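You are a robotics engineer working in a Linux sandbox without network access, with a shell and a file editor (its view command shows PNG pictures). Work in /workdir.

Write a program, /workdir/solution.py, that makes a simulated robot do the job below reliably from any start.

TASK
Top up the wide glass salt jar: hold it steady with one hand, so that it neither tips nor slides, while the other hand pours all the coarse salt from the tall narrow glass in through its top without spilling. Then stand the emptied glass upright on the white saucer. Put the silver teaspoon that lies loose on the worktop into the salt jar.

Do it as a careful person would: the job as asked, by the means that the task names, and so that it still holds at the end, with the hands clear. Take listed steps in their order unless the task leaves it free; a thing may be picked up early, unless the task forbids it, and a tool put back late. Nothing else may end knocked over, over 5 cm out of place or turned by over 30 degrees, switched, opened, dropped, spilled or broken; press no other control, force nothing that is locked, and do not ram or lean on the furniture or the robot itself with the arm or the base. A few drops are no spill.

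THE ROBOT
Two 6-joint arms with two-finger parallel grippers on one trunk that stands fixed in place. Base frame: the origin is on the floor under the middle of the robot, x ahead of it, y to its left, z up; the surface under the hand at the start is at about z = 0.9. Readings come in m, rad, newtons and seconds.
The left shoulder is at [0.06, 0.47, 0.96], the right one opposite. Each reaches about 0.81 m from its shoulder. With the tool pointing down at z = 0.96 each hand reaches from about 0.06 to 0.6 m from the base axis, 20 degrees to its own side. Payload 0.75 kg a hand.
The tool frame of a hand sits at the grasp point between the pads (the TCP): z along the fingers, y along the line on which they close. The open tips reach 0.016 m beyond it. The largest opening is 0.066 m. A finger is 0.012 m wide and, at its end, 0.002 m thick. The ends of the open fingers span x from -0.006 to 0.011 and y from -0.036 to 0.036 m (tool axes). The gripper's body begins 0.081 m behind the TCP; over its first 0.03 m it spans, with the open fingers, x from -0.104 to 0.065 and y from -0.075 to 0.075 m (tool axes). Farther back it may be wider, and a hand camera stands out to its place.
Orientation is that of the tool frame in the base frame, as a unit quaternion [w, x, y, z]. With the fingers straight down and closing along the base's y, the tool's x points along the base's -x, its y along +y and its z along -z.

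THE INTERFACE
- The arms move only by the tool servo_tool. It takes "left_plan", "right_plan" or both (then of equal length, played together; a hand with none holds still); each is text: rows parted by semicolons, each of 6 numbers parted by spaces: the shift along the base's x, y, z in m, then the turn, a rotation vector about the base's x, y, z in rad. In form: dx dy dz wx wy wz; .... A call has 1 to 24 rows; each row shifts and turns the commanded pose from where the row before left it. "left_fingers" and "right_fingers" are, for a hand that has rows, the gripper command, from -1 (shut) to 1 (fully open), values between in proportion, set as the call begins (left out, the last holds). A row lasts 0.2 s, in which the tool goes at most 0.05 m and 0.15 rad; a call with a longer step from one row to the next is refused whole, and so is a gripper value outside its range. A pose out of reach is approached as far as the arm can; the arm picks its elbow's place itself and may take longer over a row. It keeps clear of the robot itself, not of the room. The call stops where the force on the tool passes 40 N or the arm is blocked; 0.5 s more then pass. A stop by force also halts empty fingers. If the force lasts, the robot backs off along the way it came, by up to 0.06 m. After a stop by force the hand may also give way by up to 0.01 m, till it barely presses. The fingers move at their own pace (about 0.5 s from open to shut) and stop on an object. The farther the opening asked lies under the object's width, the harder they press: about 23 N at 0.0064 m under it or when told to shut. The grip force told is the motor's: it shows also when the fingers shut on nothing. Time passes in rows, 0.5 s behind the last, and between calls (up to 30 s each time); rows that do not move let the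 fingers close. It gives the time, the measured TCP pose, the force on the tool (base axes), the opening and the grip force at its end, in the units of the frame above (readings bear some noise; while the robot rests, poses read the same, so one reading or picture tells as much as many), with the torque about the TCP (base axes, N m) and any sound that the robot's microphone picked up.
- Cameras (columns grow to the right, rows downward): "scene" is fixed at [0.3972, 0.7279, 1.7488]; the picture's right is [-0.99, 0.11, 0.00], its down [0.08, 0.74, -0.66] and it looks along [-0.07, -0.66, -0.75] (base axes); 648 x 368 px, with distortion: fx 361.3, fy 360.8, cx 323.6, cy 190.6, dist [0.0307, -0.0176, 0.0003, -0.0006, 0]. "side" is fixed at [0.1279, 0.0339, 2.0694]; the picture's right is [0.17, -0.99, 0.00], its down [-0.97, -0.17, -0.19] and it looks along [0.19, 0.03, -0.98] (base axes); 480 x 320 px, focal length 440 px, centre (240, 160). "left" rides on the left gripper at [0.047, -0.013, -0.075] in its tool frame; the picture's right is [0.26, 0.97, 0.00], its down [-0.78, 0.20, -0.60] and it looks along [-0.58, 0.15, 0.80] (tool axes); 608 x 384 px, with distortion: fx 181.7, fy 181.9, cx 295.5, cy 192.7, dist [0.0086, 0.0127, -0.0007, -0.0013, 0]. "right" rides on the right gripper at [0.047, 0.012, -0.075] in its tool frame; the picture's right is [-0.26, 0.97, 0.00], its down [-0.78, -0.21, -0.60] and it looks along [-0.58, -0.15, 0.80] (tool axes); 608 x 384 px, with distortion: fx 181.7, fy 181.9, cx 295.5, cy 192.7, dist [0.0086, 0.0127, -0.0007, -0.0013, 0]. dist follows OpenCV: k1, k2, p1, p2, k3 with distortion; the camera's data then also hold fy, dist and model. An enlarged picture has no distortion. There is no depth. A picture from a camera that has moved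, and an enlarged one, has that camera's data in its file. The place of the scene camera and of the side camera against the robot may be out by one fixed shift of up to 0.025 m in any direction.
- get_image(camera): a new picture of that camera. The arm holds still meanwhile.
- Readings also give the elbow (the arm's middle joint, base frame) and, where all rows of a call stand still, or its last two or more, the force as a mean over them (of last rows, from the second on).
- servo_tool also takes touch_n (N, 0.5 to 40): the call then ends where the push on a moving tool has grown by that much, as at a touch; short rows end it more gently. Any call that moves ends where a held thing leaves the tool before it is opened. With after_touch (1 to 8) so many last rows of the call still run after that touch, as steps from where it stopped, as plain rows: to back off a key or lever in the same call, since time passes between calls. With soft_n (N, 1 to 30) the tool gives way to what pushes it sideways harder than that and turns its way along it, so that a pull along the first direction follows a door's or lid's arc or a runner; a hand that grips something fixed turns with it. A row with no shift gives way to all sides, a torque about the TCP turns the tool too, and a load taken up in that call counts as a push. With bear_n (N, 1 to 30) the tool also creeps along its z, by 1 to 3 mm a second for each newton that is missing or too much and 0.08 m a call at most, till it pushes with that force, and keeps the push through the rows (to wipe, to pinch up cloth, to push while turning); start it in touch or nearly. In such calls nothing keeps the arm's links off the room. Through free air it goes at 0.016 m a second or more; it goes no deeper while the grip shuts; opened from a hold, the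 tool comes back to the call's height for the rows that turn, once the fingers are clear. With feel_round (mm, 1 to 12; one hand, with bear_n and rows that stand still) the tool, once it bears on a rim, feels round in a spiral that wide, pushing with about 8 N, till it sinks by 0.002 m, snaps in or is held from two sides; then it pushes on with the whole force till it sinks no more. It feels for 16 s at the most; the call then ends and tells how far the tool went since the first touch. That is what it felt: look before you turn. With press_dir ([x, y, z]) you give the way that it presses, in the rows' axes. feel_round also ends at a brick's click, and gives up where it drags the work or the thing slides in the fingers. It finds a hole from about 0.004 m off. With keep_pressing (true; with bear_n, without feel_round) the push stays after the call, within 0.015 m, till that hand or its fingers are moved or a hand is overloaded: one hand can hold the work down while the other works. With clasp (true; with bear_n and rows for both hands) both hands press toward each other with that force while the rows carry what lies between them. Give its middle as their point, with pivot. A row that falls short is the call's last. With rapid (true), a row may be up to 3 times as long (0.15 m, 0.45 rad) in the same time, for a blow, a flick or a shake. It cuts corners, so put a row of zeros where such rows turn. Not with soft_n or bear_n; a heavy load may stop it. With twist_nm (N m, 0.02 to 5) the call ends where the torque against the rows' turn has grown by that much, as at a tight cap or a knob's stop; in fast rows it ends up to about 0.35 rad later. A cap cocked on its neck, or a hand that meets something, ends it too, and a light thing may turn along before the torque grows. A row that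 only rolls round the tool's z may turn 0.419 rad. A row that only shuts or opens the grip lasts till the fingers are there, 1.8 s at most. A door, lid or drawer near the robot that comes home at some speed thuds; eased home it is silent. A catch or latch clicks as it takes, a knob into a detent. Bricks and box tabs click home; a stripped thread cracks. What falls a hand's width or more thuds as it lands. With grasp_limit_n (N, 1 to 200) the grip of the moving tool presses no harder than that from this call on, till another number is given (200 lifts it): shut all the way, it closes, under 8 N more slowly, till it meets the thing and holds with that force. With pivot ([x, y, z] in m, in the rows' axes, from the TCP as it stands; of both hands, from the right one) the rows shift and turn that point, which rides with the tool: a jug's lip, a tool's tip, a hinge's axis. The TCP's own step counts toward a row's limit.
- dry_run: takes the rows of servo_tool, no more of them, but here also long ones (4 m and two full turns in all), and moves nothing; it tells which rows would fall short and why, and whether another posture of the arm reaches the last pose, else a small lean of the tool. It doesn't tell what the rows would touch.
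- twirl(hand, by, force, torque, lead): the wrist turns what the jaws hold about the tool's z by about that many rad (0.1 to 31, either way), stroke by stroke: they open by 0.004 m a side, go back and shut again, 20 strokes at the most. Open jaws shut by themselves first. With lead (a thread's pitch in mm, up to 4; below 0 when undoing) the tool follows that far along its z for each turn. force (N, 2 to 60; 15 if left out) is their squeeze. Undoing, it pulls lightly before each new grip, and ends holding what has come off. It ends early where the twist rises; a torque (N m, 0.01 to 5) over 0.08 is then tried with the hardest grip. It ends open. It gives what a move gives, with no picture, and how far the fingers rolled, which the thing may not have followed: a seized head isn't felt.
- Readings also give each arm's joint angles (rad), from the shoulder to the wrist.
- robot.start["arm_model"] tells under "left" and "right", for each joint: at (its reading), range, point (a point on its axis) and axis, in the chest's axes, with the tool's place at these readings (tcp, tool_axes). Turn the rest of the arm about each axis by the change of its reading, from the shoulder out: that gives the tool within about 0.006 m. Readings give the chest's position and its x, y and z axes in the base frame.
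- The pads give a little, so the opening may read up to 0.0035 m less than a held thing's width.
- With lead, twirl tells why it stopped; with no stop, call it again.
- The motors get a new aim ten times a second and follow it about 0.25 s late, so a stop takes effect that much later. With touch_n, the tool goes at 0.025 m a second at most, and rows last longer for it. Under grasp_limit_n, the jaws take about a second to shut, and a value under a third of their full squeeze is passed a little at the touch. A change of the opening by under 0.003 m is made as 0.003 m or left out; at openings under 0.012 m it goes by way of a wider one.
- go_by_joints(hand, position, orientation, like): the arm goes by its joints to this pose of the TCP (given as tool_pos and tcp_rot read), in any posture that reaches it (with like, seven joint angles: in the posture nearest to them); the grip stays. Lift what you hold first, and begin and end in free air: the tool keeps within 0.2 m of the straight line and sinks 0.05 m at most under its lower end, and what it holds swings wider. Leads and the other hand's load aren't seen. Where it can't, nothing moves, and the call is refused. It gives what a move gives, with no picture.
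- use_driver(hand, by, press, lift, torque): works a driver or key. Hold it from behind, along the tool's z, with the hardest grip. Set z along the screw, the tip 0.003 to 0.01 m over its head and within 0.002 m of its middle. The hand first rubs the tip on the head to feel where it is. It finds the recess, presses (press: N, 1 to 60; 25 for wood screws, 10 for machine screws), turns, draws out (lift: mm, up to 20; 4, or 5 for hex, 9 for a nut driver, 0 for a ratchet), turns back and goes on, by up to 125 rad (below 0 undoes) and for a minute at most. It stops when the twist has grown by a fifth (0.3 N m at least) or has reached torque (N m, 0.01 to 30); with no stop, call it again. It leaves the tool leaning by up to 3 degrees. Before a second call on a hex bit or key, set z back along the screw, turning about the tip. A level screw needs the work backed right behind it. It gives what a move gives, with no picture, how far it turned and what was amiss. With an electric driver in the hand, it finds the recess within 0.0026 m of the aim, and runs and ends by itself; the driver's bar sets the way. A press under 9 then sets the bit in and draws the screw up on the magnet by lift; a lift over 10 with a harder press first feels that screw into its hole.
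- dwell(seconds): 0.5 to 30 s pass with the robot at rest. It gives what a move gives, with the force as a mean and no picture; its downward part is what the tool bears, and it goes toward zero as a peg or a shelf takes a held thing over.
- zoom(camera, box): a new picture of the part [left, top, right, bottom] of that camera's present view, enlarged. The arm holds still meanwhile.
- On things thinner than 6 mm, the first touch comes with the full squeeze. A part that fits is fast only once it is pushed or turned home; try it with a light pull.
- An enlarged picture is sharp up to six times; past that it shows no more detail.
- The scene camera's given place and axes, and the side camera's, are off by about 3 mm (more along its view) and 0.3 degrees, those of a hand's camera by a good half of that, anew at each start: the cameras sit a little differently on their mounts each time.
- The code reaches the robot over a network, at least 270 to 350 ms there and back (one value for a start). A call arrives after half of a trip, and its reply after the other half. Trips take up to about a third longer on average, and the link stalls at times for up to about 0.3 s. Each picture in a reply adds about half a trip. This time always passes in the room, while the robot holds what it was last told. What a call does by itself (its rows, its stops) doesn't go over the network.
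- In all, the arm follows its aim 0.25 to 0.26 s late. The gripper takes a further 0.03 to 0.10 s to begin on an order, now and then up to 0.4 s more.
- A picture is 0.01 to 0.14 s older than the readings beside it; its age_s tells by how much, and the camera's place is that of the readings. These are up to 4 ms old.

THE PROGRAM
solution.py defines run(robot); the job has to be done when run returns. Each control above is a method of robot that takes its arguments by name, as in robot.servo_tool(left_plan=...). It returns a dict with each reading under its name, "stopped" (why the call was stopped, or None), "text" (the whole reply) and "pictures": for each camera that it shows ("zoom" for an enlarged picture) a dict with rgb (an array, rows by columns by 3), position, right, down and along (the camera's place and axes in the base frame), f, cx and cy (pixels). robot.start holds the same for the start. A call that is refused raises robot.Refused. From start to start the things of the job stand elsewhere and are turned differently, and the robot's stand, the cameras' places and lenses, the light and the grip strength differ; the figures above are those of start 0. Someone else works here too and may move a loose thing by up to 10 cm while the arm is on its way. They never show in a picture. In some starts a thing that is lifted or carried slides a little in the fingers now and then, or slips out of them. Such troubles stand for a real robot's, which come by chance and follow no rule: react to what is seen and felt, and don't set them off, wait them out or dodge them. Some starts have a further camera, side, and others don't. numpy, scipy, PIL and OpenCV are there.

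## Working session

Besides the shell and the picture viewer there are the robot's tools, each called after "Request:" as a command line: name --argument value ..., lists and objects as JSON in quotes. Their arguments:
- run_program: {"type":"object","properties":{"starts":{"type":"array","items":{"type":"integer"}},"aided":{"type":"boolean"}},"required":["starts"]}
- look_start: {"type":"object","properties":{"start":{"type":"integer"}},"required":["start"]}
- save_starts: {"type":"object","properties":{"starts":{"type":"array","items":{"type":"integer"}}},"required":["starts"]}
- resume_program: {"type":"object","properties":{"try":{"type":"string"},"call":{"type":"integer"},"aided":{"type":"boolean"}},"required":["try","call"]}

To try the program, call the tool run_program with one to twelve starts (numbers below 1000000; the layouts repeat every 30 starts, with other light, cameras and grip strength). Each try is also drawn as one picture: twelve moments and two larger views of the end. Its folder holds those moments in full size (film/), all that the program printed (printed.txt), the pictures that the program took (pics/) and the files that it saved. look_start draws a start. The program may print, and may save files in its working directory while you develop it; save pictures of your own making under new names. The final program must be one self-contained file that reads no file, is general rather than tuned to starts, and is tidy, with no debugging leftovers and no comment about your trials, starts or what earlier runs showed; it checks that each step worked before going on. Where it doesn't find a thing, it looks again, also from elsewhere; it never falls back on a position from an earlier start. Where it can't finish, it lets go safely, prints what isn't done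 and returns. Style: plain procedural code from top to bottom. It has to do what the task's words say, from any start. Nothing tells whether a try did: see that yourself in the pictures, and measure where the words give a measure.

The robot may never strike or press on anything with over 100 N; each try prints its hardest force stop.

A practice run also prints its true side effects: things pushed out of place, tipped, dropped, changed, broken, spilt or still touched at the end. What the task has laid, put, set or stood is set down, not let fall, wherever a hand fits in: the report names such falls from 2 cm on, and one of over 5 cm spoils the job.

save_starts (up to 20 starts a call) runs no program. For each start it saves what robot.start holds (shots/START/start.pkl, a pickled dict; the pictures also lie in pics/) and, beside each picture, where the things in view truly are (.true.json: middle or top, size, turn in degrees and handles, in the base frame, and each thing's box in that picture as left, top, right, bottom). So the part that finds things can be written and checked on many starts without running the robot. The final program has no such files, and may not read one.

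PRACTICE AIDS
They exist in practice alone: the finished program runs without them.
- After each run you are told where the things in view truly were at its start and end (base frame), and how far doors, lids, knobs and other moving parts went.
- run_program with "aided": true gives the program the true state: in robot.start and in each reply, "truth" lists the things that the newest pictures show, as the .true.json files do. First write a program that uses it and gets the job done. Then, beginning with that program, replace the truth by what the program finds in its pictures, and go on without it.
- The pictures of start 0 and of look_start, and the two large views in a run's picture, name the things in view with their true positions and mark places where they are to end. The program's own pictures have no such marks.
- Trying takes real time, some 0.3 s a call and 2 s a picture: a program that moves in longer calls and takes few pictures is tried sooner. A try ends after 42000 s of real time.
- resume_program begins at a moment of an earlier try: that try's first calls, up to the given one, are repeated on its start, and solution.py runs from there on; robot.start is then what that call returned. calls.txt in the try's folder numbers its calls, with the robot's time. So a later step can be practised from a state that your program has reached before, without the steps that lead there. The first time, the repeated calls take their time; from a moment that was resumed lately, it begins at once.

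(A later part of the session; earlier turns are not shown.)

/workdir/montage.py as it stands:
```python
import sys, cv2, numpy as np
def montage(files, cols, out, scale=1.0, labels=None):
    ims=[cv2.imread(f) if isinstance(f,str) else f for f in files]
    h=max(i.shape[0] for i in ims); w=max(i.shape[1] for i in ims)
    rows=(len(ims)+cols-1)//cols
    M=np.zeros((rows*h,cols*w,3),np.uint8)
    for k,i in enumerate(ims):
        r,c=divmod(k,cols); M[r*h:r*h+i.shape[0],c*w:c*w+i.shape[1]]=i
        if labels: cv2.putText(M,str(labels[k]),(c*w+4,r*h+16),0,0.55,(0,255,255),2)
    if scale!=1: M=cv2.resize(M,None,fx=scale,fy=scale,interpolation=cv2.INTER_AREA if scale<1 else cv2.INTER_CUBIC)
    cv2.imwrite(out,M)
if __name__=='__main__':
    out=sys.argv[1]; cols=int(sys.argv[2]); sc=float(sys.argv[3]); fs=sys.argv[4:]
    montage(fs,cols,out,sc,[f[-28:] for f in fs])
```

```bash
cd /workdir; ls runs/004_start0; head -32 runs/004_start0/printed.txt; cat > dev/show.py <<'E'
import pickle,sys
L=pickle.load(open(sys.argv[1]+'/log.pkl','rb'))
for i,(n,k,r,c) in enumerate(L):
    print(i,n,{a:str(b)[:30] for a,b in k.items()},[ (a,p['rgb'].shape,p['f']) for a,p in r['pictures'].items()], [l for l in r['text'].split('\n') if not any(x in l for x in ('left_','right_','chest','time:','joints allow'))] if n=='servo_tool' else '')
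E
python3 dev/show.py runs/004_start0
```

```text
calls.txt
film
film.png
log.pkl
pics
printed.txt
solution.py
left t 7.8 err [-0.2  0.1  0. ] [0. 0. 0.] q [-0.002, -0.337, 0.0, 1.585, 0.002, 1.901, -0.005] F [-0.3, 0.1, -0.5]
right t 7.8 err [-0.2  0.   0. ] [0. 0. 0.] q [0.0, -0.337, 0.0, 1.585, -0.002, 1.902, 0.0] F [-0.8, -0.7, -2.1]
left t 8.8 err [-0.2  0.1  0. ] [0. 0. 0.] q [-0.002, -0.337, 0.0, 1.585, 0.002, 1.901, -0.005] F [-0.1, 0.8, -0.7]
right t 8.8 err [-0.2  0.   0. ] [0. 0. 0.] q [0.0, -0.337, 0.0, 1.585, -0.002, 1.902, 0.0] F [-0.7, -0.5, -1.1]
left t 9.9 err [-0.2  0.1  0. ] [0. 0. 0.] q [-0.002, -0.337, 0.0, 1.585, 0.002, 1.901, -0.005] F [-0.4, 0.4, -1.1]
right t 9.9 err [-0.2  0.   0. ] [ 0.   0.1 -0. ] q [0.0, -0.337, 0.0, 1.585, -0.002, 1.902, 0.0] F [-0.3, -1.2, -0.6]
left t 10.9 err [ 0.3  0.4 -1.6] [-0.1  0.3 -0.1] q [-0.002, -0.337, 0.0, 1.585, 0.002, 1.901, -0.005] F [-0.8, -0.9, -4.9]
right t 10.9 err [ 0.  -0.4 -1.6] [ 0.1  0.5 -0.2] q [-0.003, -0.337, 0.0, 1.585, 0.002, 1.902, 0.0] F [-0.6, 0.2, -3.7]
left t 13.5 err [-4.7  1.  -1.6] [ 0.3  0.3 -0.1] q [0.396, -0.147, 0.0, 1.539, -0.002, 1.756, 0.393] F [-11.4, 5.1, -8.2]
right t 13.5 err [-3.9 -2.9 -1.2] [-0.2  0.3 -0.1] q [0.389, -0.145, 0.0, 1.539, -0.002, 1.756, 0.391] F [-11.4, -5.3, -9.5]
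left t 16.1 err [-2.   2.1 -3.3] [ 0.2  0.  -0.1] q [0.452, 0.295, 0.0, 0.983, -0.003, 1.866, 0.449] F [-16.3, 8.5, -13.2]
right t 16.1 err [-2.3 -1.2 -2.7] [-0.3  0.1 -0. ] q [0.456, 0.297, 0.0, 0.977, -0.003, 1.871, 0.454] F [-16.9, -8.9, -13.6]
left t 18.7 err [ 1.8 -4.1 -6.8] [0.6 0.9 0. ] q [0.405, -0.113, 0.0, 1.524, -0.003, 1.752, 0.403] F [12.9, -6.6, 9.0]
right t 18.7 err [ 3.   2.5 -5. ] [-0.7  0.9 -0.1] q [0.4, -0.112, 0.0, 1.515, -0.005, 1.758, 0.4] F [13.1, 6.4, 9.7]
left t 22.4 err [ 1.5 -1.5 -6.5] [0.2 1.1 0.4] q [0.393, -0.119, 0.0, 1.529, 0.003, 1.751, -0.648] F [2.5, -2.9, -1.7]
right t 22.4 err [ 2.7  1.3 -6.2] [-0.4  1.1 -0.5] q [0.393, -0.115, 0.0, 1.524, 0.002, 1.754, -0.648] F [10.0, 3.8, 5.6]
left t 29.6 err [ 0.7 -0.5 -5.2] [ 1.1  0.9 -0.4] q [0.4, -0.12, 0.0, 1.527, -0.01, 1.758, 1.438] F [0.4, -0.4, -3.5]
right t 29.6 err [ 1.7  0.4 -5.8] [-1.2  0.9  0.3] q [0.4, -0.117, 0.0, 1.524, -0.012, 1.758, 1.438] F [2.1, 0.4, -3.7]
left t 34.4 err [ 1.1 -1.2 -6.5] [0.5 1.3 0.4] q [0.468, -0.265, 0.0, 1.71, 0.108, 1.388, -0.314] F [10.8, -7.4, 8.5]
right t 34.4 err [ 1.9  1.5 -6.5] [-0.5  1.  -0.1] q [0.469, -0.264, 0.0, 1.709, 0.108, 1.386, -0.318] F [7.9, 5.5, 1.6]
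left t 37.2 err [-4.4  4.3 -3.2] [ 0.5  0.6 -0.1] q [0.6, -0.035, 0.0, 1.506, 0.099, 1.171, -0.202] F [-10.7, 8.2, -6.0]
right t 37.2 err [-2.5 -3.  -3.7] [-0.3  0.7  0. ] q [0.6, -0.028, 0.0, 1.503, 0.103, 1.166, -0.202] F [-10.6, -9.0, -8.1]
left t 40.0 err [-2.5  1.5 -3.6] [0.1 0.3 0.4] q [0.401, 0.017, 0.0, 1.518, 0.604, 1.244, -1.08] F [-13.8, 3.4, -8.9]
right t 40.0 err [-2.3 -0.8 -3.2] [-0.1  0.4 -0.2] q [0.403, 0.019, 0.0, 1.513, 0.602, 1.248, -1.077] F [-14.5, -5.1, -8.4]
left t 42.5 err [  1.   -0.4 -11.9] [ 0.4  2.  -0.4] q [0.222, 0.012, 0.0, 1.829, 0.885, 0.99, -1.384] F [16.5, -3.5, 2.1]
right t 42.5 err [  2.3   2.5 -11.4] [-0.4  1.9  0.6] q [0.227, 0.019, 0.0, 1.819, 0.883, 0.991, -1.382] F [16.2, 3.9, 2.6]
left t 47.4 err [ 1.6 -0.3 -7.2] [ 0.2  1.3 -0.3] q [0.169, 0.0, 0.0, 1.93, 1.157, 0.969, -2.337] F [9.8, -4.1, 1.6]
right t 47.4 err [ 1.3  0.4 -9.7] [-0.1  1.5  0.4] q [0.171, 0.003, 0.0, 1.932, 1.159, 0.967, -2.337] F [12.1, 3.5, 0.4]
left t 50.6 err [-0.4  0.7 -9.2] [-1.6  8.4  3.6] q [0.169, 0.0, 0.0, 1.932, 1.143, 0.974, -3.056] F [-2.5, 0.1, -5.3]
right t 50.6 err [ -0.2  -0.9 -11.6] [ 1.4  8.6 -3.5] q [0.169, 0.003, 0.0, 1.932, 1.14, 0.974, -3.056] F [-3.4, -0.5, -8.5]
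left t 57.0 err [-1.7  1.4 -5.7] [-2.   6.1  4.7] q [0.218, -0.01, 0.0, 1.843, 0.895, 0.983, -1.265] F [-8.0, 2.6, -5.9]
right t 57.0 err [-1.1 -1.  -5.5] [ 1.9  6.5 -4.8] q [0.218, -0.007, 0.0, 1.834, 0.888, 0.988, -1.253] F [-8.6, -2.0, -5.8]
0 start {} [('scene', (368, 648, 3), 361.3), ('right', (384, 608, 3), 181.7), ('left', (384, 608, 3), 181.7), ('side', (320, 480, 3), 439.6)] 
1 zoom {'camera': 'side', 'box': '[301, 65, 462, 226]'} [('zoom', (320, 480, 3), 873.7)] 
2 zoom {'camera': 'side', 'box': '[193, 48, 353, 207]'} [('zoom', (320, 480, 3), 884.7)] 
3 zoom {'camera': 'side', 'box': '[87, 30, 245, 189]'} [('zoom', (320, 480, 3), 884.7)] 
4 zoom {'camera': 'side', 'box': '[222, 128, 296, 202]'} [('zoom', (320, 480, 3), 1901.0)] 
5 zoom {'camera': 'side', 'box': '[251, 59, 323, 131]'} [('zoom', (320, 480, 3), 1953.8)] 
6 zoom {'camera': 'side', 'box': '[300, 81, 369, 150]'} [('zoom', (320, 480, 3), 2038.7)] 
7 zoom {'camera': 'side', 'box': '[118, 40, 186, 108]'} [('zoom', (320, 480, 3), 2068.7)] 
8 zoom {'camera': 'scene', 'box': '[215, 76, 336, 198]'} [('zoom', (372, 648, 3), 1103.7)] 
9 zoom {'camera': 'scene', 'box': '[206, 128, 349, 271]'} [('zoom', (372, 648, 3), 940.0)] 
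10 zoom {'camera': 'scene', 'box': '[193, 203, 367, 368]'} [('zoom', (372, 648, 3), 819.8)] 
11 zoom {'camera': 'scene', 'box': '[285, 157, 349, 222]'} [('zoom', (372, 648, 3), 2064.4)] 
12 zoom {'camera': 'scene', 'box': '[217, 151, 281, 215]'} [('zoom', (372, 648, 3), 2098.7)] 
13 zoom {'camera': 'scene', 'box': '[229, 135, 286, 192]'} [('zoom', (372, 648, 3), 2358.1)] 
14 zoom {'camera': 'scene', 'box': '[201, 277, 281, 356]'} [('zoom', (372, 648, 3), 1711.3)] 
15 servo_tool {'left_plan': '0.000000 0.000000 0.000000 0.0', 'right_plan': '0.000000 0.000000 0.000000 0.0'} [] []
16 servo_tool {'left_plan': '0.000000 0.000000 0.000000 0.0', 'right_plan': '0.000000 0.000000 0.000000 0.0'} [] []
17 servo_tool {'left_plan': '0.000000 0.000000 0.000000 0.0', 'right_plan': '0.000000 0.000000 0.000000 0.0'} [] []
18 servo_tool {'left_plan': '-0.000500 -0.000300 0.001600 0', 'right_plan': '-0.000300 0.000600 0.001700 0.'} [] []
19 get_image {'camera': 'left'} [('left', (384, 608, 3), 181.7)] 
20 get_image {'camera': 'right'} [('right', (384, 608, 3), 181.7)] 
21 servo_tool {'left_plan': '0.012500 -0.030000 -0.010000 0', 'right_plan': '0.012500 0.030000 -0.010000 0.'} [] []
22 get_image {'camera': 'left'} [('left', (384, 608, 3), 181.7)] 
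23 get_image {'camera': 'right'} [('right', (384, 608, 3), 181.7)] 
24 servo_tool {'left_plan': '0.025000 -0.017500 0.000000 0.', 'right_plan': '0.025000 0.017500 0.000000 0.0'} [] []
25 get_image {'camera': 'left'} [('left', (384, 608, 3), 181.7)] 
26 get_image {'camera': 'right'} [('right', (384, 608, 3), 181.7)] 
27 servo_tool {'left_plan': '-0.025000 0.017500 0.000000 0.', 'right_plan': '-0.025000 -0.017500 0.000000 0'} [] []
28 get_image {'camera': 'left'} [('left', (384, 608, 3), 181.7)] 
29 get_image {'camera': 'right'} [('right', (384, 608, 3), 181.7)] 
30 servo_tool {'left_plan': '0.000000 0.000000 0.000000 0.0', 'right_plan': '0.000000 0.000000 0.000000 -0.'} [] []
31 get_image {'camera': 'left'} [('left', (384, 608, 3), 181.7)] 
32 get_image {'camera': 'right'} [('right', (384, 608, 3), 181.7)] 
33 zoom {'camera': 'side', 'box': '[37, 41, 175, 179]'} [('zoom', (320, 480, 3), 1019.4)] 
34 zoom {'camera': 'side', 'box': '[379, 98, 480, 239]'} [('zoom', (320, 480, 3), 997.7)] 
35 zoom {'camera': 'scene', 'box': '[250, 154, 404, 308]'} [('zoom', (372, 648, 3), 874.4)] 
36 zoom {'camera': 'scene', 'box': '[255, 1, 346, 91]'} [('zoom', (372, 648, 3), 1508.4)] 
37 servo_tool {'left_plan': '0.000000 0.000000 0.000000 -0.', 'right_plan': '0.000000 0.000000 0.000000 0.0'} [] []
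38 get_image {'camera': 'left'} [('left', (384, 608, 3), 181.7)] 
39 get_image {'camera': 'right'} [('right', (384, 608, 3), 181.7)] 
40 servo_tool {'left_plan': '0.000000 -0.003333 0.000000 0.', 'right_plan': '0.000000 0.003333 0.000000 -0.'} [] []
41 get_image {'camera': 'left'} [('left', (384, 608, 3), 181.7)] 
42 get_image {'camera': 'right'} [('right', (384, 608, 3), 181.7)] 
43 servo_tool {'left_plan': '0.017500 -0.025000 0.000000 -0', 'right_plan': '0.017500 0.025000 0.000000 0.0'} [] []
44 get_image {'camera': 'left'} [('left', (384, 608, 3), 181.7)] 
45 get_image {'camera': 'right'} [('right', (384, 608, 3), 181.7)] 
46 servo_tool {'left_plan': '0.000000 0.000000 0.000000 -0.', 'right_plan': '0.000000 0.000000 0.000000 0.0'} [] []
47 get_image {'camera': 'left'} [('left', (384, 608, 3), 181.7)] 
48 get_image {'camera': 'right'} [('right', (384, 608, 3), 181.7)] 
49 servo_tool {'left_plan': '0.010000 0.016667 -0.020000 -0', 'right_plan': '0.010000 -0.016667 -0.020000 0'} [] []
50 get_image {'camera': 'left'} [('left', (384, 608, 3), 181.7)] 
51 get_image {'camera': 'right'} [('right', (384, 608, 3), 181.7)] 
52 zoom {'camera': 'side', 'box': '[79, 32, 202, 155]'} [('zoom', (320, 480, 3), 1143.7)] 
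53 zoom {'camera': 'side', 'box': '[354, 77, 480, 202]'} [('zoom', (320, 480, 3), 1125.4)] 
54 zoom {'camera': 'scene', 'box': '[219, 178, 356, 315]'} [('zoom', (372, 648, 3), 983.3)] 
55 zoom {'camera': 'scene', 'box': '[235, 37, 323, 124]'} [('zoom', (372, 648, 3), 1552.7)] 
56 servo_tool {'left_plan': '0.000000 0.000000 0.000000 0.0', 'right_plan': '0.000000 0.000000 0.000000 -0.'} [] []
57 get_image {'camera': 'left'} [('left', (384, 608, 3), 181.7)] 
58 get_image {'camera': 'right'} [('right', (384, 608, 3), 181.7)] 
59 servo_tool {'left_plan': '0.000000 0.000000 0.000000 0.0', 'right_plan': '0.000000 0.000000 0.000000 -0.'} [] ['left hand out of reach, approached as far as the arm can: row 7 (row 7: joint 6 at its end (1 is at the shoulder); short by 0.002 m and 0.122 rad)', 'right hand out of reach, approached as far as the arm can: row 7 (row 7: joint 6 at its end (1 is at the shoulder); short by 0.002 m and 0.122 rad)']
60 get_image {'camera': 'left'} [('left', (384, 608, 3), 181.7)] 
61 get_image {'camera': 'right'} [('right', (384, 608, 3), 181.7)] 
62 zoom {'camera': 'side', 'box': '[77, 35, 199, 156]'} [('zoom', (320, 480, 3), 1162.6)] 
63 zoom {'camera': 'side', 'box': '[357, 81, 480, 205]'} [('zoom', (320, 480, 3), 1134.4)] 
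64 zoom {'camera': 'scene', 'box': '[222, 185, 357, 321]'} [('zoom', (372, 648, 3), 991.6)] 
65 zoom {'camera': 'scene', 'box': '[237, 39, 323, 126]'} [('zoom', (372, 648, 3), 1552.7)] 
66 servo_tool {'left_plan': '0.000000 0.000000 0.000000 -0.', 'right_plan': '0.000000 0.000000 0.000000 0.0'} [] []
67 get_image {'camera': 'left'} [('left', (384, 608, 3), 181.7)] 
68 get_image {'camera': 'right'} [('right', (384, 608, 3), 181.7)] 
69 zoom {'camera': 'side', 'box': '[79, 32, 202, 155]'} [('zoom', (320, 480, 3), 1143.7)] 
70 zoom {'camera': 'side', 'box': '[354, 77, 480, 202]'} [('zoom', (320, 480, 3), 1125.4)] 
71 zoom {'camera': 'scene', 'box': '[219, 178, 356, 315]'} [('zoom', (372, 648, 3), 983.3)] 
72 zoom {'camera': 'scene', 'box': '[235, 37, 323, 124]'} [('zoom', (372, 648, 3), 1552.7)] 
73 servo_tool {'left_plan': '-0.004286 0.007143 -0.008571 0', 'right_plan': '-0.004286 -0.007143 -0.008571 '} [] []
74 get_image {'camera': 'left'} [('left', (384, 608, 3), 181.7)] 
75 get_image {'camera': 'right'} [('right', (384, 608, 3), 181.7)] 
76 servo_tool {'left_plan': '0.000000 0.000000 0.012000 -0.', 'right_plan': '0.000000 0.000000 0.012000 0.0'} [] []
77 get_image {'camera': 'left'} [('left', (384, 608, 3), 181.7)] 
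78 get_image {'camera': 'right'} [('right', (384, 608, 3), 181.7)] 
79 servo_tool {'left_plan': '0.000000 0.000000 0.000000 0.0', 'right_plan': '0.000000 0.000000 0.000000 -0.'} [] []
80 get_image {'camera': 'left'} [('left', (384, 608, 3), 181.7)] 
81 get_image {'camera': 'right'} [('right', (384, 608, 3), 181.7)] 
82 servo_tool {'left_plan': '-0.010000 0.007143 0.008571 -0', 'right_plan': '-0.010000 -0.007143 0.008571 0'} [] []
83 get_image {'camera': 'left'} [('left', (384, 608, 3), 181.7)] 
84 get_image {'camera': 'right'} [('right', (384, 608, 3), 181.7)] 
85 servo_tool {'left_plan': '-0.012500 0.030000 0.010000 0.', 'right_plan': '-0.012500 -0.030000 0.010000 0'} [] []
86 get_image {'camera': 'left'} [('left', (384, 608, 3), 181.7)] 
87 get_image {'camera': 'right'} [('right', (384, 608, 3), 181.7)] 
```

```bash
cd /workdir; cat > dev/mont.py <<'E'
import pickle,sys,cv2,numpy as np
sys.path.insert(0,'/workdir')
from montage import montage
L=pickle.load(open(sys.argv[1]+'/log.pkl','rb'))
cols=int(sys.argv[2]); gam=float(sys.argv[3]); idx=[int(a) for a in sys.argv[4:]]
ims=[]
for i in idx:
    p=list(L[i][2]['pictures'].values())[0]
    ims.append(np.ascontiguousarray((255*(p['rgb'][...,::-1]/255.)**gam).astype(np.uint8)))
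montage(ims,cols,'/workdir/v/m1.png',1,idx)
E
python3 dev/mont.py runs/004_start0 3 0.55 33 34 35 52 53 54 55 62 63 64 65 36; cp v/m1.png v/m2.png;  python3 dev/mont.py runs/004_start0 3 0.8 22 25 26 44 45 50 51 57 58 60 61 74
```

```text
(no output)
```

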